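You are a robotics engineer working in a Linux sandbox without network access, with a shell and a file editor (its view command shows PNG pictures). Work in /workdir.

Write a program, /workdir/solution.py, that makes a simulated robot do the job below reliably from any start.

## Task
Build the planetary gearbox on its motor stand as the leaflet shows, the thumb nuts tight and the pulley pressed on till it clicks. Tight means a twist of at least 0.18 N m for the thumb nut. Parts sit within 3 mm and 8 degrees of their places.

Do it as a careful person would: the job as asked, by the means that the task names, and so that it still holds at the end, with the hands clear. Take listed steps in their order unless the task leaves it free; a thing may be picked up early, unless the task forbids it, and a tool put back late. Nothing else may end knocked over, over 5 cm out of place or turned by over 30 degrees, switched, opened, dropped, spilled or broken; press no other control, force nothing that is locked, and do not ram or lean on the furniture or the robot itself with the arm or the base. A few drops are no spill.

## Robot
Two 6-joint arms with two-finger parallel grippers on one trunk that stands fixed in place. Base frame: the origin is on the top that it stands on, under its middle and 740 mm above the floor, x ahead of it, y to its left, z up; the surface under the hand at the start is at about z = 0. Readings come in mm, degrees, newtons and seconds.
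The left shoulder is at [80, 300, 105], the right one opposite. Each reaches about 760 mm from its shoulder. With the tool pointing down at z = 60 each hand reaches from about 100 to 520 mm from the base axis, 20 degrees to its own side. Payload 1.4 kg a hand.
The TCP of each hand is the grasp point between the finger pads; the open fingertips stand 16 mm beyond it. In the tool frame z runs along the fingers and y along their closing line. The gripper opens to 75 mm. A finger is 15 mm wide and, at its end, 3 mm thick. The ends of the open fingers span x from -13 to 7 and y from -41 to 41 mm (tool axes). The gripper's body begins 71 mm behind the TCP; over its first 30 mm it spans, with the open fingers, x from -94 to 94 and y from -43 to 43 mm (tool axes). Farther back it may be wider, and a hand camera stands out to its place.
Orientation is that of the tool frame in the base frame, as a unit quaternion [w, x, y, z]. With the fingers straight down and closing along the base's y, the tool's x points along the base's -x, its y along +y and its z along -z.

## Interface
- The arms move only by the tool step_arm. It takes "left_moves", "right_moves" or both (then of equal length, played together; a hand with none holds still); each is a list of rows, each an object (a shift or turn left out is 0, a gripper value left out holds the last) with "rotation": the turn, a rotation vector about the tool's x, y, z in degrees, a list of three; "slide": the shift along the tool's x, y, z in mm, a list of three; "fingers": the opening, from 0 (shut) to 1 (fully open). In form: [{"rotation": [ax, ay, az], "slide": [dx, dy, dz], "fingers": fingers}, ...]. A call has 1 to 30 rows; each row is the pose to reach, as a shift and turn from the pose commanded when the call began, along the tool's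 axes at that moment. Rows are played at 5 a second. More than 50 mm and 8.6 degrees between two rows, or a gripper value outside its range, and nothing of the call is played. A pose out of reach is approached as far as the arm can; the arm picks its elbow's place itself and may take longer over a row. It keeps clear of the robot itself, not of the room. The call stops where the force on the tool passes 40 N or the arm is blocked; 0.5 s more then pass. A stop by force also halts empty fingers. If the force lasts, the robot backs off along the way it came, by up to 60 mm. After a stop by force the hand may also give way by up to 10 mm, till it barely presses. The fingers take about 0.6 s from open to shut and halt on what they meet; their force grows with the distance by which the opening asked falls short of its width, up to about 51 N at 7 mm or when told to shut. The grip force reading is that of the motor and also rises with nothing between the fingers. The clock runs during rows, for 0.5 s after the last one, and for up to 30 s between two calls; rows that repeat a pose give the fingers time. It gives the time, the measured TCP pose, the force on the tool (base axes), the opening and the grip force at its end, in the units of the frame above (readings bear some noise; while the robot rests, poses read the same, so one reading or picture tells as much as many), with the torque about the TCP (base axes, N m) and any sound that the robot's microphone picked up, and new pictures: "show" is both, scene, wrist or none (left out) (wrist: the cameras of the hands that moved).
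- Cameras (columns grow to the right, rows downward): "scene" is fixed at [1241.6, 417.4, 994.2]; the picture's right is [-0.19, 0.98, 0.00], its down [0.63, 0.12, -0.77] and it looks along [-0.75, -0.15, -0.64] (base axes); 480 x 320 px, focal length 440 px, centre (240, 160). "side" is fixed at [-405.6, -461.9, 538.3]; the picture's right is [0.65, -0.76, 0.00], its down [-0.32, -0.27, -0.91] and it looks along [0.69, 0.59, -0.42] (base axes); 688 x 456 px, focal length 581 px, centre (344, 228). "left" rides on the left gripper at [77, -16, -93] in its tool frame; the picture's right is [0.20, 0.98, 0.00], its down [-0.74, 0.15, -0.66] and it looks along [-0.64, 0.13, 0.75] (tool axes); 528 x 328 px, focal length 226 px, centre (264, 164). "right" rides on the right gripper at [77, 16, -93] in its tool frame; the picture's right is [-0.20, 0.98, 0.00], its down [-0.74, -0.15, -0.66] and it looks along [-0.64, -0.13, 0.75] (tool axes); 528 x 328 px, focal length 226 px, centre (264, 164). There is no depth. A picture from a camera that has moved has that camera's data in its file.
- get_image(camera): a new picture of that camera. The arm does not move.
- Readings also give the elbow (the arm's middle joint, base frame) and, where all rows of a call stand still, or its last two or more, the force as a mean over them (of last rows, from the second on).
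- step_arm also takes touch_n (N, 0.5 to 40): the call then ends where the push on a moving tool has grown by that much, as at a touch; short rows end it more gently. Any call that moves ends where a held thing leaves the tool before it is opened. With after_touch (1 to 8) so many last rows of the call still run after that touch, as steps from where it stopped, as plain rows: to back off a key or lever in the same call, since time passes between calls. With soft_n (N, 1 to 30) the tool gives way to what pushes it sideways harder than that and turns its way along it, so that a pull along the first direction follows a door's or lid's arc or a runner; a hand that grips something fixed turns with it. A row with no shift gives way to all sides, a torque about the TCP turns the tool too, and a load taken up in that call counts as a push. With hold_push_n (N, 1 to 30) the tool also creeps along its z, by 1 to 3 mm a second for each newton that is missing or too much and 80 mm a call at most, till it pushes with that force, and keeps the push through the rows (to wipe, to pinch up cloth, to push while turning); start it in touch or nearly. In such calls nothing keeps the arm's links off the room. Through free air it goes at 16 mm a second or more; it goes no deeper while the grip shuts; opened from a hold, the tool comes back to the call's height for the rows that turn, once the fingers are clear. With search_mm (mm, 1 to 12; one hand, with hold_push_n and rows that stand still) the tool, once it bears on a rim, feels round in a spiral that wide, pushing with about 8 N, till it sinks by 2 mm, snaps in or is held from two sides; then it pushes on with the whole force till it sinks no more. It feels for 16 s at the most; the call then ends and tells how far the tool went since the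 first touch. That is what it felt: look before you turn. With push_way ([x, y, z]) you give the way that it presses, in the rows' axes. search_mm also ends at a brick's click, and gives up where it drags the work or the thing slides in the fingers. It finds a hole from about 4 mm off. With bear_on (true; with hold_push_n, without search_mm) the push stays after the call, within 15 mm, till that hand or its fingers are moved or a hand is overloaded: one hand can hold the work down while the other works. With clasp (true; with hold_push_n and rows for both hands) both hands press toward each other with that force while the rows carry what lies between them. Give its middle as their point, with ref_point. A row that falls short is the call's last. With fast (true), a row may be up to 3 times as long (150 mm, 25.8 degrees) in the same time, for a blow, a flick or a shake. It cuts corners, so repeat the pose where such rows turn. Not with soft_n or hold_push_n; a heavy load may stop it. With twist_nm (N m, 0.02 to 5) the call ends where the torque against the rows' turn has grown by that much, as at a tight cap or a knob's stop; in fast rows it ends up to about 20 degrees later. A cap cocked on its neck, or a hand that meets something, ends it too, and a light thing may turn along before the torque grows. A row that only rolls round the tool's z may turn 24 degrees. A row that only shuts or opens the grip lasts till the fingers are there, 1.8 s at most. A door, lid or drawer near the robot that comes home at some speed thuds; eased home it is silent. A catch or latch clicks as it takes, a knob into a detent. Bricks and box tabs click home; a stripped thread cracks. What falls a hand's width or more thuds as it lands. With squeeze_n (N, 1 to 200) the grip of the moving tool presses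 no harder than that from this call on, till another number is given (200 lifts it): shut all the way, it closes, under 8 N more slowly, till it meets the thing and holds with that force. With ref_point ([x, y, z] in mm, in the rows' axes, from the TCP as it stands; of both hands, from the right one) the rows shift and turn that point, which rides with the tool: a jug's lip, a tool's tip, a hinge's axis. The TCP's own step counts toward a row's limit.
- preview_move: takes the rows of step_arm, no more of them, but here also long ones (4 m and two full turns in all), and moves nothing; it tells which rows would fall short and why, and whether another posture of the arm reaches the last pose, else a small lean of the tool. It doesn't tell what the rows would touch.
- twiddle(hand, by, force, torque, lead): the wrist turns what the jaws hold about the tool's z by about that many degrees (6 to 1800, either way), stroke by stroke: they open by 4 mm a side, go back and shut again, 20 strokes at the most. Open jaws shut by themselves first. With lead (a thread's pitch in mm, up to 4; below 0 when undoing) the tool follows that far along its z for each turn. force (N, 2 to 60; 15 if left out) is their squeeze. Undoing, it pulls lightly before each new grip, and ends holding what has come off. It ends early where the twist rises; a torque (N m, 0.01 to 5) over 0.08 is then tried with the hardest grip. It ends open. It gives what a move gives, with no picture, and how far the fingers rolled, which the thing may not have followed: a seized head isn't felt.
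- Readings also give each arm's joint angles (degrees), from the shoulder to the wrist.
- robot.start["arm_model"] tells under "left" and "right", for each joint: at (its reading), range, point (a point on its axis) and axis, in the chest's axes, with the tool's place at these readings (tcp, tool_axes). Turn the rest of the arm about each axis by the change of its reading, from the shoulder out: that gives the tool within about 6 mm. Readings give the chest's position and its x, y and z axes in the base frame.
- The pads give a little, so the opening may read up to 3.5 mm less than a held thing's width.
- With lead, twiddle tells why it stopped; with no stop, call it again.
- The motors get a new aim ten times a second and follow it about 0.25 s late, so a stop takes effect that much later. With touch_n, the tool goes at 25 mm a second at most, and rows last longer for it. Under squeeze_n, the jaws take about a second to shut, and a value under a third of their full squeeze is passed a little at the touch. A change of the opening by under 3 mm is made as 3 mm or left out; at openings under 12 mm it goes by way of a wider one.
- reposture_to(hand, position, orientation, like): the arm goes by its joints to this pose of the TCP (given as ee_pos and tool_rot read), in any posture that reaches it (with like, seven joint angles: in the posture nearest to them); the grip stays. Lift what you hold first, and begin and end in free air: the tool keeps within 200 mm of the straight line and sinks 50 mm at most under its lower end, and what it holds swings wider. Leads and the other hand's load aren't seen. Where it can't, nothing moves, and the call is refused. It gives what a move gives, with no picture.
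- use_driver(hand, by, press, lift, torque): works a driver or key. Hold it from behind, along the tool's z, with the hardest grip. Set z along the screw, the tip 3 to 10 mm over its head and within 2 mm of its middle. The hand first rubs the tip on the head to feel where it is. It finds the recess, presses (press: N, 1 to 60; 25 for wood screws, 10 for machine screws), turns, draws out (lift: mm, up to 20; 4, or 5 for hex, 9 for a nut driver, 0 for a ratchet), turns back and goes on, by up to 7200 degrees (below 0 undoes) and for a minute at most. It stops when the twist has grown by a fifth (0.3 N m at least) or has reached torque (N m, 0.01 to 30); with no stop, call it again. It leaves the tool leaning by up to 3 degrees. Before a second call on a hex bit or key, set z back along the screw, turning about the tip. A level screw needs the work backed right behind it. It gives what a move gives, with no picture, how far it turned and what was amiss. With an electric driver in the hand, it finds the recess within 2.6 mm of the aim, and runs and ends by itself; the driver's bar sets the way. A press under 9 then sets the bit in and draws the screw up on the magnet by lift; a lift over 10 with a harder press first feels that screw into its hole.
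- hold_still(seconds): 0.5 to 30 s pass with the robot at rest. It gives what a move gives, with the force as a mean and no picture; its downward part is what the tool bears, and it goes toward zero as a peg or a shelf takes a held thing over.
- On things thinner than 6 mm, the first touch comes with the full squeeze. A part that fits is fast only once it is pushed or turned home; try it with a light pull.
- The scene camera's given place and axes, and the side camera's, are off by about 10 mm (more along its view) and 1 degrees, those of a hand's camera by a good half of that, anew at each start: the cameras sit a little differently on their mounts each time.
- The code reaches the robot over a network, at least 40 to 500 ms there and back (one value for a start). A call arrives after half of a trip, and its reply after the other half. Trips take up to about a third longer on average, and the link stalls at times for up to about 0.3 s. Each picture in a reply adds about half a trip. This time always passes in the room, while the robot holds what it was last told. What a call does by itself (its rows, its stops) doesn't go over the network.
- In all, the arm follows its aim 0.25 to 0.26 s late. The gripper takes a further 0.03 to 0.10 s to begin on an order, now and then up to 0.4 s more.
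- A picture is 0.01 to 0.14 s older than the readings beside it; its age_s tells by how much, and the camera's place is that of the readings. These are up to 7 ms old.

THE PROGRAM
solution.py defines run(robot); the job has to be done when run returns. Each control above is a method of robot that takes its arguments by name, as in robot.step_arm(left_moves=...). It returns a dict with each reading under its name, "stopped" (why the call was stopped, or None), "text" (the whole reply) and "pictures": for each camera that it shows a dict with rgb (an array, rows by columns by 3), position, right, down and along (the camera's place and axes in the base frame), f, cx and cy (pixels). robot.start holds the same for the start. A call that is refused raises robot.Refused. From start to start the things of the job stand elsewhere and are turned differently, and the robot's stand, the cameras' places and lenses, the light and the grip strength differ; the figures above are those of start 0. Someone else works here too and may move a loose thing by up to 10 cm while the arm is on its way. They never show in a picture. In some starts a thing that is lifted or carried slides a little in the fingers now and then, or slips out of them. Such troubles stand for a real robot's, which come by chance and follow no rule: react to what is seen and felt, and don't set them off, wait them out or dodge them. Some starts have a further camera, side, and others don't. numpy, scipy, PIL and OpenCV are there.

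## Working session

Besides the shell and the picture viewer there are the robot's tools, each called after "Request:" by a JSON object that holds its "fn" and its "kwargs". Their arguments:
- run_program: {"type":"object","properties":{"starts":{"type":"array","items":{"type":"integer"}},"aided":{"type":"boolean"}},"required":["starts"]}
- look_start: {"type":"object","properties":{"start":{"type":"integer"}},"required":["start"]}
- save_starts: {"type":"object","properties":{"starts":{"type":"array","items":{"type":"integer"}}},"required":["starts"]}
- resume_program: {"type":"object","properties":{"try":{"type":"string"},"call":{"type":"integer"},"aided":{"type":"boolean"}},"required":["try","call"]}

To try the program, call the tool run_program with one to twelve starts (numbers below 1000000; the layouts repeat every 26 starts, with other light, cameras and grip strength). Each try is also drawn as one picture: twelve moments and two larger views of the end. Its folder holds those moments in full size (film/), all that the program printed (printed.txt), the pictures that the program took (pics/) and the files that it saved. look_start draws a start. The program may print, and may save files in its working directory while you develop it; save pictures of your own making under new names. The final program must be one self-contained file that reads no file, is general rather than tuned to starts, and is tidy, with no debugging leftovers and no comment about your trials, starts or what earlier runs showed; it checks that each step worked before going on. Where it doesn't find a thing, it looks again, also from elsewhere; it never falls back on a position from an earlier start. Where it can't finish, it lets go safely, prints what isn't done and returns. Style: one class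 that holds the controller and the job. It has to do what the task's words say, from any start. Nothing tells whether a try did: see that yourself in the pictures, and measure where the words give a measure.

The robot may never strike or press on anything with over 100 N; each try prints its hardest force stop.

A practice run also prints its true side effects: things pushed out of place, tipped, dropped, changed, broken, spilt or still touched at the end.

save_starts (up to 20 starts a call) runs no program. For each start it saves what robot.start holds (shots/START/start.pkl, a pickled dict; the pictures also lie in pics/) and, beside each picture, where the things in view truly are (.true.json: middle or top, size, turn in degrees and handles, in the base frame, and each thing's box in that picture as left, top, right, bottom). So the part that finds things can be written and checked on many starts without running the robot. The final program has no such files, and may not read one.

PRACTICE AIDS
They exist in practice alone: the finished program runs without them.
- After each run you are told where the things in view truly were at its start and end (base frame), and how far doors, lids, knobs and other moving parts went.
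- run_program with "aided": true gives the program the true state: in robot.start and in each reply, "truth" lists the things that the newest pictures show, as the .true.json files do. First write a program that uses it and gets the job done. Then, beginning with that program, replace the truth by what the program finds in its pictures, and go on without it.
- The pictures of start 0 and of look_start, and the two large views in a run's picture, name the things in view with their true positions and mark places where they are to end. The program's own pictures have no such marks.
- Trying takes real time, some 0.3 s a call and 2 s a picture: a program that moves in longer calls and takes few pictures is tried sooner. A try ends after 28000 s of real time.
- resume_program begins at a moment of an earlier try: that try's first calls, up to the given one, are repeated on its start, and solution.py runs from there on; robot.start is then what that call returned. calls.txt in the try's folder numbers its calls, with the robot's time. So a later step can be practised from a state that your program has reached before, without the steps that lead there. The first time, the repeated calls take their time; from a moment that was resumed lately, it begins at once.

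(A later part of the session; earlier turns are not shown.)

```bash
cd /workdir && cat src/f_see.py src/d_vision.py
```

```text
    # -- seeing

    def picture(self, arm):
        view = make_view(self.robot.get_image(camera=arm.side)['pictures'][arm.side])
        view.read, view.q = arm.read, arm.q
        return view

    def look(self, arm, view=None):
        """Measures all parts that the hand's camera shows and finds new ones; gives those measured."""
        view = view or self.picture(arm)
        view.arm, view.fits = arm, {}
        mask_hand(view, arm.mount, arm.width)
        spheres = self.fixed_spheres(arm)
        centres = apply(inv(self.where(arm) @ arm.mount), spheres[:, :3])
        mask = np.zeros(view.free.shape, np.uint8)
        for centre, radius in zip(centres, spheres[:, 3]):
            if centre[2] > 2 * radius:
                pixel, size = project(view, centre), view.focal * radius * length(centre) ** 0.5 / centre[2] ** 1.5
                cv2.circle(mask, tuple(int(c) for c in pixel), int(size), 1, -1)
        view.free &= mask == 0
        view.labels, arm.mat_colour = colour_labels(view, arm.mat_colour)
        camera = self.where(arm) @ arm.mount
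        order = sorted(self.parts, key=lambda p: (p is not arm.load,
                                                  length(gap(camera, self.where(p))[:3]) / p.shape.radius))
        seen = [part for part in order if self.track(view, part)]
        seen += self.discover(view, seen)
        for pair in itertools.combinations(self.loose(), 2):
            first, second = sorted(pair, key=lambda part: (part is self.stand, part.sharpest))
            if first in self.parts and length(gap(first.T, second.T)[:2]) < min(first.shape.radius, second.shape.radius):
                self.forget(first)
        self.chart(view)
        return [part for part in seen if part in self.parts]

    def blockers(self, view, part, T):
        """The parts that may hide some of this one, with their poses in the camera's frame."""
        def cone(shape, pose_):
            middle = apply(pose_, np.array([[0, 0, shape.height / 2]]))[0]
            return unit(middle), np.hypot(shape.radius, shape.height / 2) / length(middle)

        back = inv(self.where(view.arm) @ view.arm.mount)
        way, size = cone(part.shape, T)
        others = [(other.shape, back @ self.where(other)) for other in self.parts if other is not part]
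        return [(shape, B) for shape, B in others if length(cone(shape, B)[0] - way) < size + cone(shape, B)[1]
                and length(B[:3, 3]) < length(T[:3, 3]) + shape.radius + part.shape.radius + 60]

    def match(self, view, part):
        """Fits a part's model near where it is expected; None where too little of it is in sight."""
        shape = part.shape
        T, J = self.relation(view.arm, part)
        scale = view.focal / length(T[:3, 3])
        if scale < 0.22 or in_sight(view, apply(T, shape.skin))[0].mean() < 0.2:
            return None
        blockers = self.blockers(view, part, T)
        doubt = J @ self.covariance @ J.T + part.slack + np.diag(spread(0.15, 0.15, 0.15, 0.15, 0.15, 0.15))
        turns = [0.]
        if shape.period and not part.turn_known:
            turns = np.arange(0, shape.period, max(7.5, 5 / scale))
            doubt[5] = doubt[:, 5] = 0
            doubt[5, 5] = np.radians(6) ** 2
        every = max(1, round(1 / scale))
        G = np.c_[np.eye(2), -T[:2, 3] / T[2, 3]] @ T[:3, :3] * view.focal / T[2, 3]
        scatter = G @ doubt[:3, :3] @ G.T + np.eye(2)
        reach = int(np.clip(3.5 * np.linalg.eigvalsh(scatter)[1] ** 0.5, 4, 45))
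        shifts = np.stack(np.meshgrid(*[np.arange(-reach, reach + 1)] * 2), -1)
        unlikely = 0.008 * (shifts @ inv(scatter) * shifts).sum(-1)

        def edges(A):
            i = contour(shape, A, every)
            i = i[unhidden(view, A, shape.points[i], [(shape, A)] + blockers)]
            return shape.points[i], shape.ways[i], shape.weights[i] * min(1, 0.6 * scale * every)

        trials = []
        for turn in turns:
            points, ways, weights = edges(T @ place(yaw=turn))
            if len(points) >= 20:
                pixels, normals = edge_pixels(view, T @ place(yaw=turn), points, ways)
                scores = shift_scores(view, pixels, normals, weights, reach) - unlikely
                trials.append((scores.max(), turn, shifts.reshape(-1, 2)[scores.argmax()]))
        fits = []
        for _, turn, shift in sorted(trials, key=lambda trial: -trial[0])[:3]:
            R, back = place(yaw=turn), adjoint(place(yaw=-turn))
            fit = Record(T=T @ pose(doubt[:, :3] @ G.T @ inv(scatter) @ shift) @ R)
            for widths in (2.5 * min(1, scale + 0.3), 1.5), (1.1, 0.8):
                model = edges(fit.T)
                if len(model[0]) < 20:
                    break
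                fit = fit_edges(view, fit.T, *model, T @ R, inv(back @ doubt @ back.T), widths)
            else:
                skin = shape.skin[unhidden(view, fit.T, shape.skin, blockers)]
                labels = view.labels[in_sight(view, apply(fit.T, skin))[1]]
                fit.exposed = len(skin) / len(shape.skin)
                fitting = labels != MAT if part.parent else np.isin(labels, [PLAIN] + KINDRED[shape.colour])
                fit.coloured, fit.pure = np.array([fitting.sum(), (labels == shape.colour).sum()]) / max(len(skin), 1)
                fit.turn, fit.scale, fit.points = turn, scale, model[0]
                fit.good = fit.score > (0.3 if part.parent else 0.4) and fit.coloured > 0.55 and fit.surprise < 45
                fits.append(fit)
        best = max(fits, key=lambda f: f.score - 0.002 * f.surprise, default=None)
        return best if best and best.exposed > 0.15 else None

    def accept(self, view, part, fit):
        """Takes a fit into the filter, allowing for the errors that all its edges share."""
        shape, ray = part.shape, unit(inv(fit.T)[:3, 3])
        blur = (0.15 + 0.12 / fit.scale) / fit.scale
        shared = np.diag([blur] * 3 + [blur / shape.radius] * 3) ** 2
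        shared[:3, :3] += np.outer(ray, ray) * (0.8 * blur * length(fit.T[:3, 3]) / shape.radius) ** 2
        if shape.period and not part.turn_known:
            self.anchor(part, part.parent, fit.turn)
            self.loosen(part, 0, 0, 0, 0, 0, 10)
            needed = 1.0 if shape.radius < 20 else 0.5
            part.turn_known = fit.scale > needed and fit.exposed > 0.6
        soften = inv(np.eye(6) + fit.info @ shared)
        info, force = soften @ fit.info, soften @ fit.force
        T, J = self.relation(view.arm, part)
        pull = force + info @ gap(T, fit.T)

        def evidence(share):
            doubt = J @ self.covariance @ J.T + share * part.slack
            widened = np.eye(6) + info @ doubt
            return pull @ doubt @ inv(widened) @ pull - np.log(np.linalg.det(widened)) - 6 * (share > 0)

        fit.shifted = max((0, 0.03, 0.2, 1, 5), key=evidence)
        self.covariance[part.span, part.span] += fit.shifted * part.slack
        self.absorb(view.arm, part, fit.T, info, force)
        part.sharpest, part.misses = max(part.sharpest, fit.scale * fit.exposed), 0
        part.score = fit.score

    def track(self, view, part):
        """Measures a known part; a loose one that is plainly not where it was is forgotten."""
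        if part.parent in self.arms and part.parent is not view.arm:
            return False
        fit = view.fits[part.slot] = self.match(view, part)
        if fit and fit.good:
            self.accept(view, part, fit)
            return True
        if fit and fit.exposed > 0.6 and fit.scale > 0.5 * min(part.sharpest, 1):
            part.misses += 1
            if part.parent is None and part is not self.stand and (fit.scale > 0.8 or part.misses > 1):
                self.forget(part)
        return False

    def blobs(self, view, seen):
        """The patches on the mat that no measured part explains, nearest first."""
        back = inv(self.where(view.arm) @ view.arm.mount)
        known = outline_mask(view, [apply(back @ self.where(part), part.shape.hull) for part in seen], 2)
        usable, found = view.free & ~known, []
        for mask in [view.labels != MAT] + [view.labels == colour for colour in (RED, ORANGE, YELLOW, BLUE)]:
            mask = np.uint8(mask & usable)
            for outline in cv2.findContours(mask, cv2.RETR_CCOMP, cv2.CHAIN_APPROX_SIMPLE)[0]:
                hull = cv2.convexHull(outline)
                area = cv2.contourArea(hull)
                if not 20 < area < 60000 or cv2.contourArea(outline, True) > 0:
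                    continue
                inside = cv2.fillConvexPoly(np.zeros_like(mask), hull, 1)
                around = (cv2.dilate(inside, np.ones((9, 9), np.uint8)) > cv2.dilate(inside, np.ones((5, 5), np.uint8)))
                if (around & usable & (view.labels == MAT)).sum() < 0.5 * around.sum():
                    continue
                shares = np.bincount(view.labels[(inside & mask) > 0], minlength=6) * (0, 0.6, 1, 1, 1, 1)
                moments = cv2.moments(hull)
                middle = np.array([moments['m10'], moments['m01']]) / area
                found.append(Record(colour=shares.argmax(), middle=middle, hull=hull[:, 0], inside=inside > 0))
        return sorted(found, key=lambda blob: blob.middle[1])

    def discover(self, view, seen):
        """Tries every kind of fitting colour and size on each unexplained patch."""
        new = []
        for blob in self.blobs(view, seen):
            camera = self.where(view.arm) @ view.arm.mount
            rays = unit(np.c_[np.vstack([blob.middle, blob.hull]) - view.centre, [view.focal] * (len(blob.hull) + 1)])
            rays = rays @ camera[:3, :3].T
            if rays[0, 2] > -0.15 or len(self.nodes) >= SLOTS:
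                continue
            angle = np.ptp(rays @ unit(np.cross(rays[0], (0, 0, 1))))
            trials = []
            for kind, shape in self.shapes.items():
                distance = (min(shape.height / 2, 30) - camera[2, 3]) / rays[0, 2]
                size = angle * distance / shape.radius / 2
                spot = place(*(camera[:3, 3] + rays[0] * distance)[:2])
                taken = any(length(gap(self.where(p), spot)[:2]) < p.shape.radius for p in seen + new)
                if blob.colour in KINDRED[shape.colour] and 0.6 < size < 1.35 and not taken:
                    doubt = 2 + 0.02 * distance + 0.15 * shape.radius
                    part = self.trial_part(view, kind, spot, doubt)
                    fit = self.match(view, part)
                    self.forget(part)
                    if fit and fit.good and fit.exposed > 0.6:
                        outline = outline_mask(view, [apply(fit.T, shape.hull[shape.hull[:, 2] <= DECK])]) & view.free
                        overlap = (outline & blob.inside).sum() / (outline | blob.inside).sum()
                        if overlap > 0.55:
                            trials.append((fit.score + overlap + 0.3 * fit.pure, kind, spot, fit))
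            if trials:
                new += self.admit(view, *max(trials, key=lambda trial: trial[0])[1:], seen + new)
        return new

    def trial_part(self, view, kind, spot, doubt):
        """A part on the mat about where the camera's ray meets it, however unsure the camera's pose is."""
        part = self.add_part(kind, spot)
        T = self.relation(view.arm, part)[0]
        ray = unit(inv(T)[:3, 3])
        info = np.zeros((6, 6))
        info[:3, :3] = (np.eye(3) - np.outer(ray, ray)) / doubt ** 2
        self.absorb(view.arm, part, T, info)
        return part

    def admit(self, view, kind, spot, fit, seen):
        """Enters a newly found part in place of any unconfirmed one that it overlaps."""
        if kind == 'stand' and self.stand:
            if self.stand in seen or fit.scale < 0.5:
                return []
            part = self.stand
            fit.turn = wrap(yaw_of(spot) + fit.turn - yaw_of(part.T), 120)
            fit = self.refind_stand(view, spot, fit.turn)
            if not fit:
                return []
        else:
            part = self.add_part(kind, spot)
        self.accept(view, part, fit)
        for other in self.loose():
            if other is not part and other not in seen and other is not self.stand and \
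                    length(gap(other.T, part.T)[:2]) < max(other.shape.radius, part.shape.radius) + 8:
                if other.sharpest > 1.5 * fit.scale and not other.misses and kind != 'stand':
                    self.forget(part)
                    return []
                self.forget(other)
        if kind == 'stand':
            self.stand = part
        return [part]

    def refind_stand(self, view, spot, turn):
        """Fits the stand, with all that is on it, at a spot that it has been moved to."""
        before, covariance = self.stand.T, self.covariance.copy()
        self.stand.T = place(*spot[:2, 3], yaw=yaw_of(before) + turn)
        self.reset(self.stand, spread(15, 15, 0.05, 0.05, 0.05, 8))
        fit = self.match(view, self.stand)
        if fit and fit.good:
            return fit
        self.stand.T, self.covariance = before, covariance
        return None

    def chart(self, view):
        """Notes where the picture shows the mat; the hands keep over it, away from walls and the leaflet."""
        back = inv(self.where(view.arm) @ view.arm.mount)
        cells = apply(back, GRID.reshape(-1, 3)).reshape(GRID.shape)
        shown, pixels = in_sight(view, cells)
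        hulls = [apply(back @ self.where(part), part.shape.hull) for part in self.parts]
        shown &= ~outline_mask(view, [h for h in hulls if h[:, 2].min() > 10], 2)[pixels]
        scale = view.focal / length(cells) * shown
        better = (scale > 0.2) & (scale > 0.8 * self.sharpness)
        self.mat[better] = (view.labels[pixels] == MAT)[better]
        self.sharpness, self.searched = np.maximum(self.sharpness, scale), np.maximum(self.searched, scale)
        clear = self.mat | (length(GRID) < 90)
        for spot, radius in [(arm.foot, 130) for arm in self.arms] + [(p.T, p.shape.radius + 15) for p in self.loose()]:
            clear |= length(GRID - spot[:3, 3]) < radius
        clear = cv2.morphologyEx(np.uint8(clear), cv2.MORPH_CLOSE, cv2.getStructuringElement(cv2.MORPH_ELLIPSE, (13, 13)))
        outside, inside = (cv2.distanceTransform(mask, cv2.DIST_L2, 5) for mask in (1 - clear, clear))
        self.off_mat = CELL * (outside - inside)


# ---------------------------------------------------------------- pictures


def make_view(picture):
    """A picture with what the edge fits need of it."""
    rgb = picture['rgb'].astype(np.float32)
    image, light = (cv2.GaussianBlur(rgb ** gamma, (0, 0), 0.6) for gamma in (1, 2.2))
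    gx, gy = cv2.Sobel(image, -1, 1, 0, scale=1 / 8), cv2.Sobel(image, -1, 0, 1, scale=1 / 8)
    xx, xy, yy = (gx * gx).sum(2), (gx * gy).sum(2), (gy * gy).sum(2)
    grain = np.dstack([xx - yy, 2 * xy]) / (xx + yy + 1e-3)[..., None]
    return Record(image=image, light=light, grain=grain, contrast=np.sqrt(xx + yy), focal=picture['f'],
                  centre=np.array([picture['cx'], picture['cy']]) - 0.5, free=np.ones(image.shape[:2], bool),
                  told=axes_pose([picture['right'], picture['down'], picture['along']], picture['position']))


def colour_labels(view, mat):
    """Labels each pixel by its colour beside the mat's; also gives the mat's colour in this picture."""
    logs = np.log(cv2.GaussianBlur(view.image, (0, 0), 0.6) + 12)
    chroma = logs[..., ::2] - logs[..., 1:2]
    greenish = (chroma.sum(2) < -0.2) & (chroma[..., 0] < -0.08) & (chroma[..., 1] < 0.08) & view.free
    if greenish.mean() > 0.05:
        mat = np.median(chroma[greenish], 0)
    cast = (mat[0] - mat[1] + 0.4 * -mat.sum()) / 2
    red, blue = chroma[..., 0] - cast, chroma[..., 1] + cast
    labels = np.where(red + blue < 0.45 * mat.sum(), MAT, PLAIN).astype(np.uint8)
    labels[(blue > 0.08) & (blue - red > 0.4)] = BLUE
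    warm = (red - blue > 0.4) & (red > -0.1)
    hue = blue / np.minimum(blue - red, -0.01)
    labels[warm] = np.where(hue > 0.78, YELLOW, ORANGE)[warm]
    labels[(red > 0.2) & (hue < 0.35)] = RED
    return labels, mat


def project(view, points):
    return points[..., :2] / np.maximum(points[..., 2:], 1) * view.focal + view.centre


def in_sight(view, points):
    """Which points of the camera's frame fall on the free part of the picture, and their pixels."""
    height, width = view.free.shape
    pixels = np.round(project(view, points))
    inside = (points[..., 2] > 15) & (pixels > 2).all(-1) & (pixels < (width - 3, height - 3)).all(-1)
    column, row = np.moveaxis((pixels * inside[..., None]).astype(int), -1, 0)
    return inside & view.free[row, column], (row, column)


def outline_mask(view, groups, grow=0):
    """The pixels within the convex outline of each group of points of the camera's frame."""
    mask = np.zeros(view.free.shape, np.uint8)
    for points in groups:
        pixels = np.round(np.clip(project(view, points), -3000, 3000)).astype(np.int32)
        cv2.fillConvexPoly(mask, cv2.convexHull(pixels), 1)
    return cv2.dilate(mask, np.ones((2 * grow + 1,) * 2, np.uint8)) > 0


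def unhidden(view, T, points, blockers):
    """The indices of the points of a part at T that are in sight and behind none of the blockers."""
    i = np.nonzero(in_sight(view, apply(T, points))[0])[0]
    for shape, B in blockers:
        back = inv(B)
        i = i[~hidden(shape, apply(back @ T, points[i]), back[:3, 3])]
    return i


def contour(shape, T, every=1):
    """The indices of the model's edge points that face the camera as an outline or a crease."""
    rays = unit(inv(T)[:3, 3] - shape.points)
    one, other = (shape.one * rays).sum(1) > 0, (shape.other * rays).sum(1) > 0
    showing = ((one ^ other) | (shape.crease & one)) & (np.abs((shape.ways * rays).sum(1)) < 0.95)
    return np.nonzero(showing)[0][::every]


def edge_pixels(view, T, points, ways):
    """Where edge points lie in the picture, and their normals there."""
    pixels = project(view, apply(T, points))
    along = unit(project(view, apply(T, points + 0.1 * ways)) - pixels)
    return pixels, along[:, ::-1] * (1, -1)


def doubled(normals):
    return np.c_[normals[:, 0] ** 2 - normals[:, 1] ** 2, 2 * normals[:, 0] * normals[:, 1]]


def shift_scores(view, pixels, normals, weights, reach):
    """How well edges lie on those of the picture, for every shift up to reach."""
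    if not hasattr(view, 'edges'):
        strength = view.contrast / (view.contrast + 8) * view.free
        view.edges = cv2.GaussianBlur(view.grain * np.float32(strength[..., None]), (0, 0), 1)
    low = np.floor(pixels.min(0)).astype(int)
    size = np.ceil(pixels.max(0)).astype(int) - low + 1
    template = np.zeros((size[1], size[0], 2), np.float32)
    np.add.at(template, tuple(np.round(pixels - low).astype(int).T[::-1]), doubled(normals) * weights[:, None])
    padded = cv2.copyMakeBorder(view.edges, *[reach] * 4, cv2.BORDER_CONSTANT)
    window = padded[low[1]:low[1] + size[1] + 2 * reach, low[0]:low[0] + size[0] + 2 * reach]
    return cv2.matchTemplate(window, template, cv2.TM_CCORR) / weights.sum()


def fit_edges(view, T, points, ways, weights, prior, prior_info, widths):
    """Moves the pose T till the edge points lie on the picture's edges, matching within ever fewer pixels."""
    rows = np.arange(len(points))
    for width in widths:
        pixels, normals = edge_pixels(view, T, points, ways)
        steps = np.arange(-np.ceil(2.5 * width) - 1, np.ceil(2.5 * width) + 1.01, 0.5)
        x, y = np.float32(pixels.T[..., None] + normals.T[..., None] * steps)
        profile = cv2.remap(view.light, x, y, cv2.INTER_CUBIC, borderMode=cv2.BORDER_REPLICATE)
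        slope = length(profile[:, 2:] - profile[:, :-2])
        before, peak, after = slope[:, :-2], slope[:, 1:-1], slope[:, 2:]
        is_peak = (peak >= before) & (peak > after)
        offsets = steps[2:-2] + is_peak * 0.25 * (before - after) / np.minimum(before - 2 * peak + after, -1e-6)
        agreement = (cv2.remap(view.grain, x, y, cv2.INTER_LINEAR)[:, 2:-2] * doubled(normals)[:, None]).sum(2)
        contrast = 1.1 * cv2.remap(view.contrast, x, y, cv2.INTER_LINEAR)[:, 2:-2]
        strength = is_peak * contrast ** 2 / (contrast ** 2 + 60) * np.clip(0.2 + agreement, 0, 1)
        seen = apply(T, points)
        pull = (np.c_[normals, -(normals * seen[:, :2]).sum(1) / seen[:, 2]] * view.focal / seen[:, 2:]) @ T[:3, :3]
        J = np.c_[pull, np.cross(points, pull)]
        step, away = np.zeros(6), gap(prior, T)
        for _ in range(4):
            misses = offsets - (J @ step)[:, None]
            liking = strength * np.exp(-0.5 * (misses / width) ** 2)
            best = (liking * np.minimum(contrast, 60) ** 0.5).argmax(1)
            trust = weights * liking[rows, best]
            info, force = (J.T * trust) @ J, J.T @ (trust * misses[rows, best])
            change = np.linalg.solve(info + prior_info, force - prior_info @ (away + step))
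            step += change
        T = T @ pose(step)
    away = gap(prior, T)
    return Record(T=T, info=info, force=force - info @ change, score=trust.sum() / weights.sum(),
                  surprise=away @ prior_info @ away)


def finger_edges(opening, eye):
    """The fingers' outline as seen from the eye: points and directions in the tool frame."""
    model = edge_model([loft(rings[1:], creased=False) for rings in finger_rings(opening)], 2.)
    i = contour(model, place(*-eye))
    i = i[model.points[i, 2] > FINGER[1, 0] + 0.1]
    return model.points[i], model.ways[i]


def find_mount(shots, told):
    """The camera's pose on the tool, from pictures of the fingers at known openings."""
    def outline(view, opening, T):
        points, ways = finger_edges(opening, inv(T)[:3, 3])
        i = in_sight(view, apply(T, points))[0]
        return points[i], ways[i], np.ones(i.sum())

    trials = []
    for depth in range(-27, 28, 3):
        T, scores = place(z=depth) @ inv(told), 0
        for view, opening in shots:
            points, ways, weights = outline(view, opening, T)
            scores = scores + shift_scores(view, *edge_pixels(view, T, points, ways), weights * (points[:, 2] > -35), 34)
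        shift = (np.array(np.unravel_index(scores.argmax(), scores.shape))[::-1] - 34) * T[2, 3] / view.focal
        trials.append((scores.max(), place(*shift) @ T))
    T = max(trials, key=lambda trial: trial[0])[1]
    to_camera = adjoint(inv(told))
    prior_info = to_camera.T @ np.diag(1 / spread(4, 4, 9, 0.4, 0.4, 0.4)) @ to_camera
    for width in 4, 3, 2, 1.5, 1, 0.8, 0.8:
        fits = [fit_edges(view, T, *outline(view, opening, T), T, 1e9 * np.eye(6), [width]) for view, opening in shots]
        T = T @ pose(np.linalg.solve(sum(f.info for f in fits) + prior_info,
                                     sum(f.force for f in fits) - prior_info @ gap(inv(told), T)))
    return inv(T)


def mask_hand(view, mount, opening):
    """Takes the gripper out of the free part of a hand camera's picture."""
    groups = [rings[k:k + 2].reshape(-1, 3) for rings in finger_rings(opening) for k in range(len(FINGER) - 1)]
    groups.append(np.array(list(itertools.product((-96, 12), (-70, 70), (-100, -64))), float))
    view.free &= ~outline_mask(view, [apply(inv(mount), points) for points in groups], 2)
```

```bash
cd /workdir && cat dev/devjob.py dev/tail_full.py dev/pack.py dev/nuts.py; ls runs | tail -20; python3 dev/nuts.py 036 | head -120
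```

```text
import lib, pickle, time, os, traceback, json
from lib import *
np.set_printoptions(precision=2, suppress=True, linewidth=170)
DEG=np.array([1,1,1,57.3,57.3,57.3])
TRUE={'geared carrier plate':('geared plate',7.5),'gearbox cover':('cover',6.5),'thumb nut':('nut',0),'planet carrier':('carrier',7.5),'planet gear':('planet',0),'gearbox motor stand':('stand',10.5),'ring gear':('ring',6.5),'ball bearing':('bearing',0),'sun gear':('sun',0),'output plate':('output plate',7.5)}
def truth_parts(tr):
    out=[]
    for t in tr:
        n,off=TRUE.get(t['name'],('pulley',0)); T=place(*t['centre'][:2],t['foot_top_z'][0],t['yaw']+(180 if n in('ring','cover','stand') else 15 if n=='planet' else 0))
        out.append((n,T@place(-off),t['tilt']))
    return out
LIMIT=9000
class Spy:
    def __init__(s,robot): s.r=robot; s.start=robot.start; s.Refused=getattr(robot,'Refused',Exception); s.n=0; s.truth=robot.start.get('truth'); s.t=0; s.wait=0; s.tape=os.path.exists('/workdir/dev/TAPE')
    def __getattr__(s,name):
        def f(**k):
            t0=time.time(); r=getattr(s.r,name)(**k); s.n+=1; s.wait+=time.time()-t0
            open('tape.pkl','ab').write(pickle.dumps((s.n,name,k,r))) if s.tape else 0; s.t=r.get('time_s',s.t); s.truth=r.get('truth') or s.truth
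            if r.get('pictures'): s.pic=list(r['pictures'].values())[0]
            odd={a:b for a,b in r.items() if b and 'allow a turn' not in a and not a.startswith(('left_','right_','chest','time_s','text','pictures','truth'))}
            if odd: print('   #%d t=%.0f'%(s.n,s.t),name,odd)
            return r
        return f
class Dev(Job):
    looks=0; verbose=False; keep=True
    def __init__(s,robot,state=None):
        spy=Spy(robot)
        if state is None: Job.__init__(s,spy)
        else:
            s.robot=spy; s.shapes={k:build_shape(v) for k,v in catalogue().items()}
            s.holds={k:holds_of(v) for k,v in s.shapes.items()}
            d=pickle.load(open(state,'rb')); spy.n=d.pop('calls'); s.__dict__.update(d)
            for p in s.parts: p.shape=s.shapes[p.kind]
            s.troubles=(RuntimeError,ValueError,cv2.error,spy.Refused); s.t0=time.time(); s.__dict__.setdefault('seat',getattr(s,'seat_now',None)); s.__dict__.setdefault('heard',''); s.__dict__.setdefault('node_count',1000); s.__dict__.setdefault('active',s.arms[0])
    def dump(s):
        if getattr(s,'part_now',None) not in s.parts: s.part_now=None
        for p in s.parts: p.shape=None
        try: return pickle.dumps({**{k:v for k,v in s.__dict__.items() if k not in('robot','shapes','holds','troubles')},'calls':s.robot.n})
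        finally:
            for p in s.parts: p.shape=s.shapes[p.kind]
    def checkpoint(s,tag):
        open('ck_%s.pkl'%tag,'wb').write(s.dump()); print('== %s call %d t=%.0f real %.0f cpu %.0f'%(tag,s.robot.n,s.robot.t,s.robot.wait,time.process_time()),flush=True)
    def picture(s,arm):
        v=Job.picture(s,arm); v.rgb=s.robot.pic['rgb']; return v
    def accept(s,view,part,fit):
        view.fits[part.slot]=fit; Job.accept(s,view,part,fit)
    def look(s,arm,view=None):
        view=view or s.picture(arm); s.looks+=1
        kinds={p.slot:p.kind for p in s.parts}
        seen=Job.look(s,arm,view); kinds.update({p.slot:p.kind for p in s.parts})
        im=cv2.resize(np.uint8(255*(np.clip(getattr(view,'rgb',view.image),0,255)[:,:,::-1]/255.)**0.75),None,fx=2,fy=2,interpolation=cv2.INTER_CUBIC); txt=[]
        for k,f in view.fits.items():
            if f:
                for x,y in (project(view,apply(f.T,f.points[::2]))+0.5)*2-0.5: cv2.circle(im,(int(x*16),int(y*16)),10,(255,0,255) if f.good else (0,0,255),-1,cv2.LINE_AA,4)
                txt.append((f,kinds.get(k,'?')))
        im=cv2.rotate(im,cv2.ROTATE_180)
        for f,k in txt:
            x,y=np.array(im.shape[1::-1])-2*project(view,f.T[:3,3]); cv2.putText(im,'%s %.2f %.0f'%(k[:4],f.score,f.surprise),(int(x),int(y)+30),0,0.5,(255,255,255) if f.good else (0,0,255),1)
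        cv2.putText(im,'%d %s'%(s.looks,arm.side),(5,25),0,0.9,(0,255,255),2)
        os.makedirs('look',exist_ok=True); cv2.imwrite('look/%03d.jpg'%s.looks,im)
        bad=['%s %.2f c%.2f s%.0f e%.1f x%.1f'%(k,f.score,f.coloured,f.surprise,f.exposed,f.scale) for f,k in txt if not f.good and (s.verbose or f.scale>0.9)]
        if s.verbose: print(' look',s.looks,arm.side[0],arm.q.round(),' '.join('%s%.0f'%(k[:2],100*f.score) for f,k in txt if f.good),'BAD' if bad else '',bad or '')
        elif bad: print('   look',s.looks,'BAD',bad)
        return seen
    def report(s):
        tr=truth_parts(s.robot.truth or []); out=[]
        for p in s.parts:
            W=s.where(p); c=[(length(T[:2,3]-W[:2,3]),T) for n,T,_ in tr if n==p.kind]
            d,T=min(c,key=lambda x:x[0]) if c else (99,None)
            out.append('%s(%d,%d)'%(p.kind[:4],*W[:2,3])+('' if d>60 else '[%.0f %s]'%(d,'%.0f'%wrap(yaw_of(W)-yaw_of(T),p.shape.period) if p.turn_known else '-')))
        print(len(s.parts),' '.join(sorted(out)))

    def trace(s,tag,v=None):
        print('    #%d'%s.robot.n,tag,'' if v is None else v*DEG)
    def grasp(s,plan):
        print('  grasp',plan.part.kind,plan.arm.side,'at',plan.part.T[:2,3].round(),'cost %.1f'%plan.cost,'tilt %.0f'%tilt_of(plan.T@DOWN),'direct',plan.direct,'q',plan.arm.q.round())
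        Job.grasp(s,plan); print('    width %.1f'%plan.arm.grip_width,'inhand',gap(inv(plan.T),plan.part.T)*DEG)
    def true_stack(s):
        tr=truth_parts(s.robot.truth or []); st=[T for n,T,_ in tr if n=='stand']
        if st:
            out=[]
            for n,T,tilt in tr:
                D=inv(st[0])@T
                if n!='stand' and length(D[:2,3])<70: out.append('%s(%.1f %.1f %.1f y%.0f t%.0f)'%(n[:4],*D[:3,3],wrap(yaw_of(D),s.shapes[n].period or 1),tilt))
            print('  TRUE stand',st[0][:2,3],yaw_of(st[0]).round(1),' '.join(out))
    def next_step(s):
        if time.time()-getattr(s,'t0',1e18)>LIMIT: print('TIME'); return False
        ok=Job.next_step(s); s.true_stack(); s.checkpoint('%02d'%(len(s.built)-1) if ok else 'end'); return ok
    def survey(s):
        Job.survey(s); s.report(); s.checkpoint('survey')
    def attempt(s,name,action):
        def f():
            try: action()
            except (ValueError,cv2.error): traceback.print_exc(file=sys.stdout); raise
        return Job.attempt(s,name,f)
    def install(s,seat):
        s.seat_now=seat
        try: Job.install(s,seat)
        except RuntimeError:
            s.fails=getattr(s,'fails',0)+1; s.true_stack(); s.checkpoint('fail%d'%s.fails)
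            if time.time()-getattr(s,'t0',1e18)>LIMIT+600: traceback.print_exc(file=sys.stdout,limit=-1); raise TimeoutError
            raise

    def true_misfit(s,part,seat):
        tr=truth_parts(s.robot.truth or [])
        def near(p):
            W=s.where(p); c=[T for n,T,_ in tr if n==p.kind]
            if not c: return None
            T=min(c,key=lambda T:length(T[:3,3]-W[:3,3]))
            if length(T[:3,3]-W[:3,3])>25: return None
            per=p.shape.period or 0.001; d=yaw_of(W)-yaw_of(T)
            return T@place(yaw=d-wrap(d,per))
        A,B=near(seat.parent),near(part)
        return None if A is None or B is None else (gap(A@seat.T,B)*DEG)[[0,1,2,5]]
    def bring(s,arm,seat):
        s.seat_now=seat; s.part_now=arm.load; Job.bring(s,arm,seat)
    def trace(s,tag,v=None):
        t=s.true_misfit(s.part_now,s.seat_now) if tag in('line up','seen','free','pushed') else None
        if tag.startswith(('stroke ','twists')): t=[(x['centre'],x['yaw'],x['tilt']) for x in s.robot.truth or [] if 'stand' in x['name'] or ('nut' in x['name'] and length(x['centre']-s.where(s.part_now)[:3,3])<25)]
        print('    #%d'%s.robot.n,tag,'' if v is None else v*DEG,'' if t is None or len(t)==0 else 'true %s'%t,flush=True)
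def tape(run):
    f=open('/workdir/runs/%s/tape.pkl'%run,'rb'); out=[]
    while True:
        try: out.append(pickle.load(f))
        except EOFError: return out

def resume(robot,table):
    st=int(os.getcwd().split('start')[-1])
    if st in table:
        j=Dev(robot,'/workdir/runs/%03d_start%d/ck_%s.pkl'%(table[st][0],st,table[st][1]))
        if not hasattr(j,'built'): j.built=[j.stand]+[p for p in j.parts if p.parent is j.stand]
    else:
        j=Dev(robot); j.wake(); j.survey(); j.report(); j.checkpoint('survey')
    return j
class Dropper(Dev):
    done=set()
    def drop(s,arm,when):
        k=len(s.built)
        if (k+s.phase)%3==when and k not in s.done:
            s.done.add(k); print('  DROP',arm.load.kind,when,s.where(arm.load)[:3,3]); s.fingers(arm,min(arm.width+10,75)); s.play(arm,s.aimed(arm)[None].repeat(3,0)); s.fingers(arm,0)
            print('  landed',[(t['name'],t['centre'],t['tilt']) for t in s.robot.get_image(camera=arm.side)['truth'] if length(np.array(t['centre'][:2])-s.where(arm.load)[:2,3])<70])
            if s.slipped(arm): raise RuntimeError('test drop')
    def grasp(s,plan):
        Dev.grasp(s,plan)
        if (len(s.built)+s.phase)%3==0 and len(s.built) not in s.done: s.raise_by(plan.arm,45)
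        s.drop(plan.arm,0)
    def bring(s,arm,seat): Dev.bring(s,arm,seat); s.drop(arm,1)
    def line_up(s,arm,seat): Dev.line_up(s,arm,seat); s.drop(arm,2)
class Skew(Dev):
    def square_up(s):
        if not hasattr(s,'skewed'): s.skewed=1; s.heading=yaw_of(s.stand.T)+17
        s.true_stack(); Dev.square_up(s); s.true_stack()
def run(robot):
    global LIMIT
    st=int(os.getcwd().split('start')[-1]); j=(Dropper if st>=2600 else Skew if st%2 else Dev)(robot); j.t0=time.time(); j.phase=st%3
    if st>=2600: LIMIT=4500
    try: j.run()
    except Exception: traceback.print_exc(file=sys.stdout,limit=-3); j.checkpoint('end')
    j.true_stack(); print('END built',len(j.built)-1,'real %.0f'%(time.time()-j.t0))
"""pack.py TAILFILE: solution.py = sources + dev layer + tail"""
import sys,glob,re
src=''.join(open(f).read() for f in sorted(glob.glob('/workdir/src/[a-y]_*.py')))
dev=open('/workdir/dev/devjob.py').read().replace('import lib, ','import sys, ').replace('from lib import *\n','')
open('/workdir/solution.py','w').write(src+'\n'+dev+'\n'+open(sys.argv[1]).read())
import sys,re,glob
for d in sorted(glob.glob('/workdir/runs/%s_start*'%sys.argv[1])):
    print('--',d[-7:]); out=[]
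    for l in open(d+'/printed.txt'):
        if ' strokes ' in l: out and print(' '.join(out)); out=[l.split('strokes')[1].strip()+':']; continue
        if ' stroke ' not in l and 'twists' not in l: continue
        m=re.search(r'\(\[([-\d.]+), ([-\d.]+), 61.0\], ([-\d.]+)',l); y=m.group(3) if m else '?..'
        if 'twists' in l: out.append('T['+' '.join('%.2f'%float(x) for x in re.search(r'twists \[(.*?)\]',l).group(1).split(','))+'] '+(m.group(1)+','+m.group(2)+' ' if m else '')+y)
        elif 'stroke 0' not in l: out.append(y[:-2])
    print(' '.join(out))
032_start3
032_start6
032_start8
033_start0
033_start1
033_start2
033_start5
034_start8
035_start8
036_start2605
036_start2610
036_start27
036_start29
036_start30
036_start33
036_start34
036_start39
036_start40
036_start45
036_start47
-- art2605
left tilt 10 span 220: -93 -93 -93 -93 -93 -93 -93 -93 -93 -93 -93 T[0.00 0.38 0.28 0.44 0.48] 349.0,152.0 -95.0
left tilt 10 span 220: -95 -95 -95 -95 -95 -95 -95 -95 -95 -96 -96 T[0.00 0.28 0.39 0.42] 348.0,152.0 -96.0
-- art2610

-- start27
left tilt 10 span 220: 114 114 114 113 113 113 113 113 112 112 112 T[0.00 0.27 0.47] 329.0,154.0 112.0
left tilt 10 span 185: 112 112 112 112 112 112 112 112 112 112 112 112 112 T[0.00 0.28 0.47] 329.0,153.0 112.0
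left tilt 10 span 210: 112 112 112 112 112 112 112 112 112 112 112 111 T[0.00 0.30 0.38 0.45] 331.0,154.0 110.0
-- start29
right tilt 10 span 220: -39 -39 -39 -39 -39 -39 -39 -39 -39 -39 -42 T[0.00 0.32 0.38 0.44] 203.0,-174.0 -42.0
right tilt 0 span 240: -41 -41 -41 -41 -41 -41 -41 -41 -41 ?
right tilt 0 span 235: ?
right tilt 0 span 240: -51 T[0.00 0.46 0.41] 211.0,-173.0 -51.0
right tilt 10 span 160: -51 -51 -51 -51 -51 -51 -51 -51 -51 -51 -51 -51 -51 -51 -51 T[0.00 0.29 0.36 0.39] 210.0,-173.0 -51.0
-- start30
left tilt 0 span 235: 39 39 39 39 39 39 39 39 39 32 T[0.00 0.29 0.39 0.47] 251.0,207.0 33.0
left tilt 10 span 220: 33 34 34 34 34 35 35 35 35 35 18 T[0.00 0.24 0.33 0.25 0.22 0.28 0.28 0.22 0.32 0.31] ?..
-- start33
left tilt 10 span 220: -172 -172 -172 -172 -172 -172 -172 -172 -172 -172 -172 T[0.00 0.42 0.43] 438.0,139.0 -172.0
left tilt 10 span 160: -172 -172 -172 -172 -172 -172 -173 -173 -173 -173 -173 -173 -173 -173 -173 T[0.00 0.23 0.36 0.32 0.32 0.35 0.52] 438.0,138.0 -173.0
left tilt 20 span 125: -173 -173 -173 -173 -173 -173 -173 -173 -173 -172 -172 -172 -172 -172 -172 -172 -172 -172 -172 T[0.00 0.15 0.19 0.28 0.35 0.45] 439.0,139.0 -172.0
-- start34

-- start39
left tilt 10 span 145: -66 -66 -66 -66 -66 -66 -66 -66 -66 -66 -66 -66 -66 -66 -66 -66 -67 T[0.00 0.30 0.32 0.43] 315.0,145.0 -67.0
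left tilt 10 span 200: -66 -66 -66 -66 -66 -66 -66 -66 -66 -66 -66 -66 T[0.00 0.40 0.43] 313.0,146.0 -66.0
left tilt 10 span 180: -66 -66 -66 -66 -66 -66 -66 -66 -66 -65 -65 -65 -66 T[0.00 0.40 0.47] 313.0,145.0 -66.0
-- start40
left tilt 10 span 220: 166 166 166 166 167 167 166 167 167 167 167 T[0.00 0.27 0.33 0.44] 391.0,227.0 164.0
left tilt 10 span 220: 164 164 164 163 163 162 162 162 162 161 161 T[0.00 0.19 0.39 0.33 0.46] 387.0,226.0 161.0
left tilt 10 span 170: 160 160 160 160 160 161 161 161 161 161 161 161 161 160 T[0.00 0.30 0.40 0.35] 388.0,226.0 161.0
-- start45
left tilt 10 span 160: -72 -72 -72 -72 -72 -72 -72 -72 -72 -72 -72 -72 -72 -72 -72 T[0.00 0.26 0.28 0.43 0.48] 436.0,213.0 -72.0
left tilt 10 span 150: -71 -72 -72 -72 -72 -73 -73 -73 -73 -73 -73 -74 -73 -74 -74 -75 T[0.00 0.17 0.28 0.35 0.41] 432.0,211.0 -75.0
left tilt 20 span 100: -75 -75 -75 -75 -75 -75 -75 -75 -75 -75 -75 -75 -75 -75 -75 -75 -75 -75 -75 -75 -75 -75 -75 -75 T[0.00 0.30 0.30 0.41 0.45] 433.0,211.0 -75.0
-- start47
left tilt 10 span 215: -81 -81 -81 -81 -81 -81 -81 -80 -80 -80 -80 T[0.00 0.36 0.27 0.46] 369.0,82.0 -81.0
left tilt 10 span 195: -81 -81 -81 -81 -82 -82 -83 -83 -83 -83 -84 -84 T[0.00 0.22 0.23 0.41 0.36] 366.0,81.0 -84.0
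left tilt 20 span 125: -84 -84 -84 -83 -83 -83 -83 -83 -83 -83 -83 -83 -83 -83 -83 -83 -83 -83 ?
left tilt 20 span 135: -83 T[0.00 0.27 0.43 0.42] 367.0,81.0 -83.0
```

```bash
cd /workdir && grep -n "strokes" runs/036_start30/printed.txt | head; awk '/strokes left/{f=1} f' runs/036_start30/printed.txt | cut -c1-220 | head -120
```

```text
550:    #511 strokes left tilt 0 span 235  
642:    #589 strokes left tilt 10 span 220  
    #511 strokes left tilt 0 span 235  
   #512 t=1036 step_arm {'head pan, tilt': [8.0, 58.0]}
   #513 t=1040 step_arm {'head pan, tilt': [8.0, 58.0]}
   #515 t=1045 step_arm {'head pan, tilt': [8.0, 58.0]}
   #516 t=1046 step_arm {'head pan, tilt': [8.0, 58.0]}
    #517 stroke 0 [ 0.6 -0.9  1.9]  true [([252.0, 210.0, 61.0], 39.0, 0)]
   #518 t=1051 step_arm {'head pan, tilt': [8.0, 58.0]}
   look 165 BAD ['planet 0.17 c1.00 s0 e0.2 x1.4']
    #519 stroke 235 [0.6 0.6 1.5]  true [([252.0, 210.0, 61.0], 39.0, 0)]
   #520 t=1054 step_arm {'head pan, tilt': [8.0, 58.0]}
   look 166 BAD ['planet 0.21 c1.00 s0 e0.2 x1.2']
    #521 stroke 0 [-2.   1.4 -0.6]  true [([252.0, 210.0, 61.0], 39.0, 0)]
   #522 t=1058 step_arm {'head pan, tilt': [8.0, 58.0]}
   look 167 BAD ['planet 0.18 c1.00 s0 e0.2 x1.4']
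    #523 stroke 235 [-0.9 -0.4 -0.1]  true [([252.0, 210.0, 61.0], 39.0, 0)]
   #524 t=1061 step_arm {'head pan, tilt': [8.0, 58.0]}
    #525 stroke 0 [-0.2 -0.4  1.5]  true [([252.0, 210.0, 61.0], 39.0, 0)]
   #526 t=1066 step_arm {'head pan, tilt': [8.0, 58.0]}
   look 169 BAD ['planet 0.19 c1.00 s0 e0.2 x1.4']
    #527 stroke 235 [-0.1  1.1  0.5]  true [([252.0, 210.0, 61.0], 39.0, 0)]
   #528 t=1069 step_arm {'head pan, tilt': [8.0, 58.0]}
    #529 stroke 0 [ 1.4  0.2 -0.4]  true [([252.0, 210.0, 61.0], 39.0, 0)]
   #530 t=1073 step_arm {'head pan, tilt': [8.0, 58.0]}
   look 171 BAD ['planet 0.20 c1.00 s0 e0.2 x1.4']
    #531 stroke 235 [ 0.2 -0.2 -0.9]  true [([252.0, 210.0, 61.0], 39.0, 0)]
   #532 t=1076 step_arm {'head pan, tilt': [8.0, 58.0]}
    #533 stroke 0 [ 0.7 -0.2  0.2]  true [([252.0, 210.0, 61.0], 39.0, 0)]
   #534 t=1080 step_arm {'head pan, tilt': [8.0, 58.0]}
   look 173 BAD ['planet 0.19 c1.00 s0 e0.2 x1.4']
    #535 stroke 235 [ 0.5  0.4 -0.3]  true [([252.0, 210.0, 61.0], 39.0, 0)]
   #536 t=1083 step_arm {'head pan, tilt': [8.0, 58.0]}
    #537 stroke 0 [-1.5 -0.9 -0.7]  true [([252.0, 210.0, 61.0], 39.0, 0)]
   #538 t=1088 step_arm {'head pan, tilt': [8.0, 58.0]}
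   look 175 BAD ['planet 0.17 c1.00 s0 e0.2 x1.4']
    #539 stroke 235 [1.2 1.2 1.2]  true [([252.0, 210.0, 61.0], 39.0, 0)]
   #540 t=1091 step_arm {'head pan, tilt': [8.0, 58.0]}
    #541 stroke 0 [-0.1  1.7 -0.1]  true [([252.0, 210.0, 61.0], 39.0, 0)]
   #542 t=1095 step_arm {'head pan, tilt': [8.0, 58.0]}
   look 177 BAD ['planet 0.19 c1.00 s1 e0.2 x1.4']
    #543 stroke 235 [-0.7 -0.4 -0.4]  true [([252.0, 209.0, 61.0], 39.0, 0)]
   #544 t=1098 step_arm {'head pan, tilt': [8.0, 58.0]}
    #545 stroke 0 [-0.9 -0.5 -0.4]  true [([252.0, 209.0, 61.0], 39.0, 0)]
   #546 t=1103 step_arm {'head pan, tilt': [8.0, 58.0]}
   look 179 BAD ['planet 0.21 c1.00 s0 e0.2 x1.4']
    #547 stroke 235 [ 1.1  0.9 -0. ]  true [([252.0, 209.0, 61.0], 39.0, 0)]
   #548 t=1106 step_arm {'head pan, tilt': [8.0, 58.0]}
    #549 stroke 0 [ 1.   0.8 -0.4]  true [([252.0, 209.0, 61.0], 39.0, 0)]
   #550 t=1110 step_arm {'head pan, tilt': [8.0, 58.0]}
   look 181 BAD ['planet 0.14 c1.00 s0 e0.2 x1.4']
    #551 stroke 235 [ 0.2 -0.   0. ]  true [([252.0, 209.0, 61.0], 39.0, 0)]
   #552 t=1113 step_arm {'head pan, tilt': [8.0, 58.0]}
    #553 stroke 0 [ 1.4 -0.3  1. ]  true [([252.0, 209.0, 61.0], 39.0, 0)]
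   #554 t=1117 step_arm {'head pan, tilt': [8.0, 58.0]}
   look 183 BAD ['output plate 0.25 c1.00 s3 e0.3 x1.4', 'planet 0.10 c1.00 s0 e0.2 x1.4', 'nut 0.25 c0.90 s0 e1.0 x1.7']
    #555 stroke 235 [ 3.2  4.1 -1. ]  true [([250.0, 206.0, 61.0], 32.0, 0)]
   #556 t=1120 step_arm {'head pan, tilt': [8.0, 58.0]}
   #557 t=1123 step_arm {'head pan, tilt': [8.0, 58.0]}
   #558 t=1124 step_arm {'head pan, tilt': [8.0, 58.0]}
   #559 t=1125 step_arm {'head pan, tilt': [8.0, 58.0]}
   #560 t=1126 step_arm {'head pan, tilt': [8.0, 58.0]}
   #561 t=1126 step_arm {'head pan, tilt': [8.0, 58.0]}
   #562 t=1127 step_arm {'head pan, tilt': [8.0, 58.0]}
    #562 twists [0.0, 0.29, 0.39, 0.47]  true [([251.0, 207.0, 61.0], 33.0, 0)]
   #563 t=1128 step_arm {'head pan, tilt': [8.0, 58.0]}
   #565 t=1131 step_arm {'head pan, tilt': [8.0, 58.0]}
  TRUE stand [259.81 212.72] -147.0 carr(-0.0 0.0 79.0 y-58 t0) sun(-0.3 -0.1 61.0 y7 t0) plan(15.2 -25.7 84.0 y13 t0) plan(-30.5 -0.8 61.0 y11 t0) plan(14.3 26.1 84.0 y-15 t0) ring(-0.9 -0.4 56.0 y-0 t0) gear(-0.3 0.5 7
== 15 call 565 t=1131 real 3104 cpu 118
   #566 t=1133 step_arm {'head pan, tilt': [8.0, 58.0]}
   #567 t=1137 step_arm {'head pan, tilt': [8.0, 58.0]}
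   #568 t=1138 step_arm {'head pan, tilt': [8.0, 58.0]}
   #570 t=1142 step_arm {'head pan, tilt': [8.0, 58.0]}
  grasp nut left at [ 122. -116.] cost 1.3 tilt 0 direct True q [75. 39. 72. 69. 87. 65.]
   #572 t=1145 step_arm {'head pan, tilt': [8.0, 58.0]}
   #573 t=1146 step_arm {'head pan, tilt': [8.0, 58.0]}
   #575 t=1149 step_arm {'head pan, tilt': [8.0, 58.0]}
    width 24.0 inhand [ 0.22 -0.05  1.1  -0.18  0.2   0.02]
   #576 t=1153 step_arm {'head pan, tilt': [8.0, 58.0]}
   #577 t=1155 step_arm {'head pan, tilt': [8.0, 58.0]}
   #579 t=1159 step_arm {'head pan, tilt': [8.0, 58.0]}
    #580 line up [-1.65 -0.65 13.59 -0.36  0.45 -0.75] 
   #581 t=1163 step_arm {'head pan, tilt': [8.0, 58.0]}
    #582 line up [-0.22  0.22 14.61 -0.03  0.09 -0.36] 
   #583 t=1166 step_arm {'head pan, tilt': [8.0, 58.0]}
    #583 sink 6.6 [ 0.51  0.24  5.73  0.11  0.18 -0.25] 
   #584 t=1169 step_arm {'head pan, tilt': [8.0, 58.0]}
    #584 sink 3.0 [ 0.8   0.73  5.46  0.02 -0.51 -0.01] 
   look 191 BAD ['planet 0.30 c1.00 s0 e0.2 x1.4']
    #585 seen [ 0.98  0.35  5.59  0.05 -0.36 -0.62] 
   #586 t=1170 step_arm {'head pan, tilt': [8.0, 58.0]}
   #587 t=1171 step_arm {'head pan, tilt': [8.0, 58.0]}
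   #588 t=1174 step_arm {'head pan, tilt': [8.0, 58.0]}
    #589 free [ 0.95  0.37  5.59  0.09 -0.18 -1.48] 
    #589 strokes left tilt 10 span 220  
   #590 t=1177 step_arm {'head pan, tilt': [8.0, 58.0]}
   #591 t=1180 step_arm {'head pan, tilt': [8.0, 58.0]}
   look 193 BAD ['planet 0.26 c1.00 s0 e0.2 x1.3']
   #593 t=1185 step_arm {'head pan, tilt': [8.0, 58.0]}
   #594 t=1186 step_arm {'head pan, tilt': [8.0, 58.0]}
    #595 stroke 0 [-0.3 -1.2 -1.7]  true [([251.0, 208.0, 61.0], 33.0, 0)]
   #596 t=1191 step_arm {'head pan, tilt': [8.0, 58.0]}
    #597 stroke 220 [ 1.2  2.1 -1.6]  true [([251.0, 208.0, 61.0], 33.0, 0)]
   #598 t=1194 step_arm {'head pan, tilt': [8.0, 58.0]}
    #599 stroke 0 [-0.   0.8 -0.8]  true [([251.0, 208.0, 61.0], 33.0, 0)]
   #600 t=1198 step_arm {'head pan, tilt': [8.0, 58.0]}
    #601 stroke 220 [ 0.3  0.2 -0.8]  true [([251.0, 208.0, 61.0], 34.0, 0)]
   #602 t=1202 step_arm {'head pan, tilt': [8.0, 58.0]}
    #603 stroke 0 [ 0.  -0.9  0.2]  true [([251.0, 208.0, 61.0], 34.0, 0)]
   #604 t=1206 step_arm {'head pan, tilt': [8.0, 58.0]}
    #605 stroke 220 [0.5 1.7 0.2]  true [([251.0, 208.0, 61.0], 34.0, 0)]
   #606 t=1209 step_arm {'head pan, tilt': [8.0, 58.0]}
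    #607 stroke 0 [-0.5 -0.3  0.3]  true [([251.0, 208.0, 61.0], 34.0, 0)]
   #608 t=1214 step_arm {'head pan, tilt': [8.0, 58.0]}
    #609 stroke 220 [0.4 1.2 0.5]  true [([250.0, 208.0, 61.0], 34.0, 0)]
   #610 t=1217 step_arm {'head pan, tilt': [8.0, 58.0]}
    #611 stroke 0 [ 0.2  0.9 -1.1]  true [([250.0, 208.0, 61.0], 34.0, 0)]
   #612 t=1221 step_arm {'head pan, tilt': [8.0, 58.0]}
    #613 stroke 220 [-0.6  0.4 -0.8]  true [([250.0, 209.0, 61.0], 34.0, 0)]
   #614 t=1224 step_arm {'head pan, tilt': [8.0, 58.0]}
    #615 stroke 0 [-1.  -0.5  0.1]  true [([250.0, 209.0, 61.0], 34.0, 0)]
   #616 t=1228 step_arm {'head pan, tilt': [8.0, 58.0]}
```

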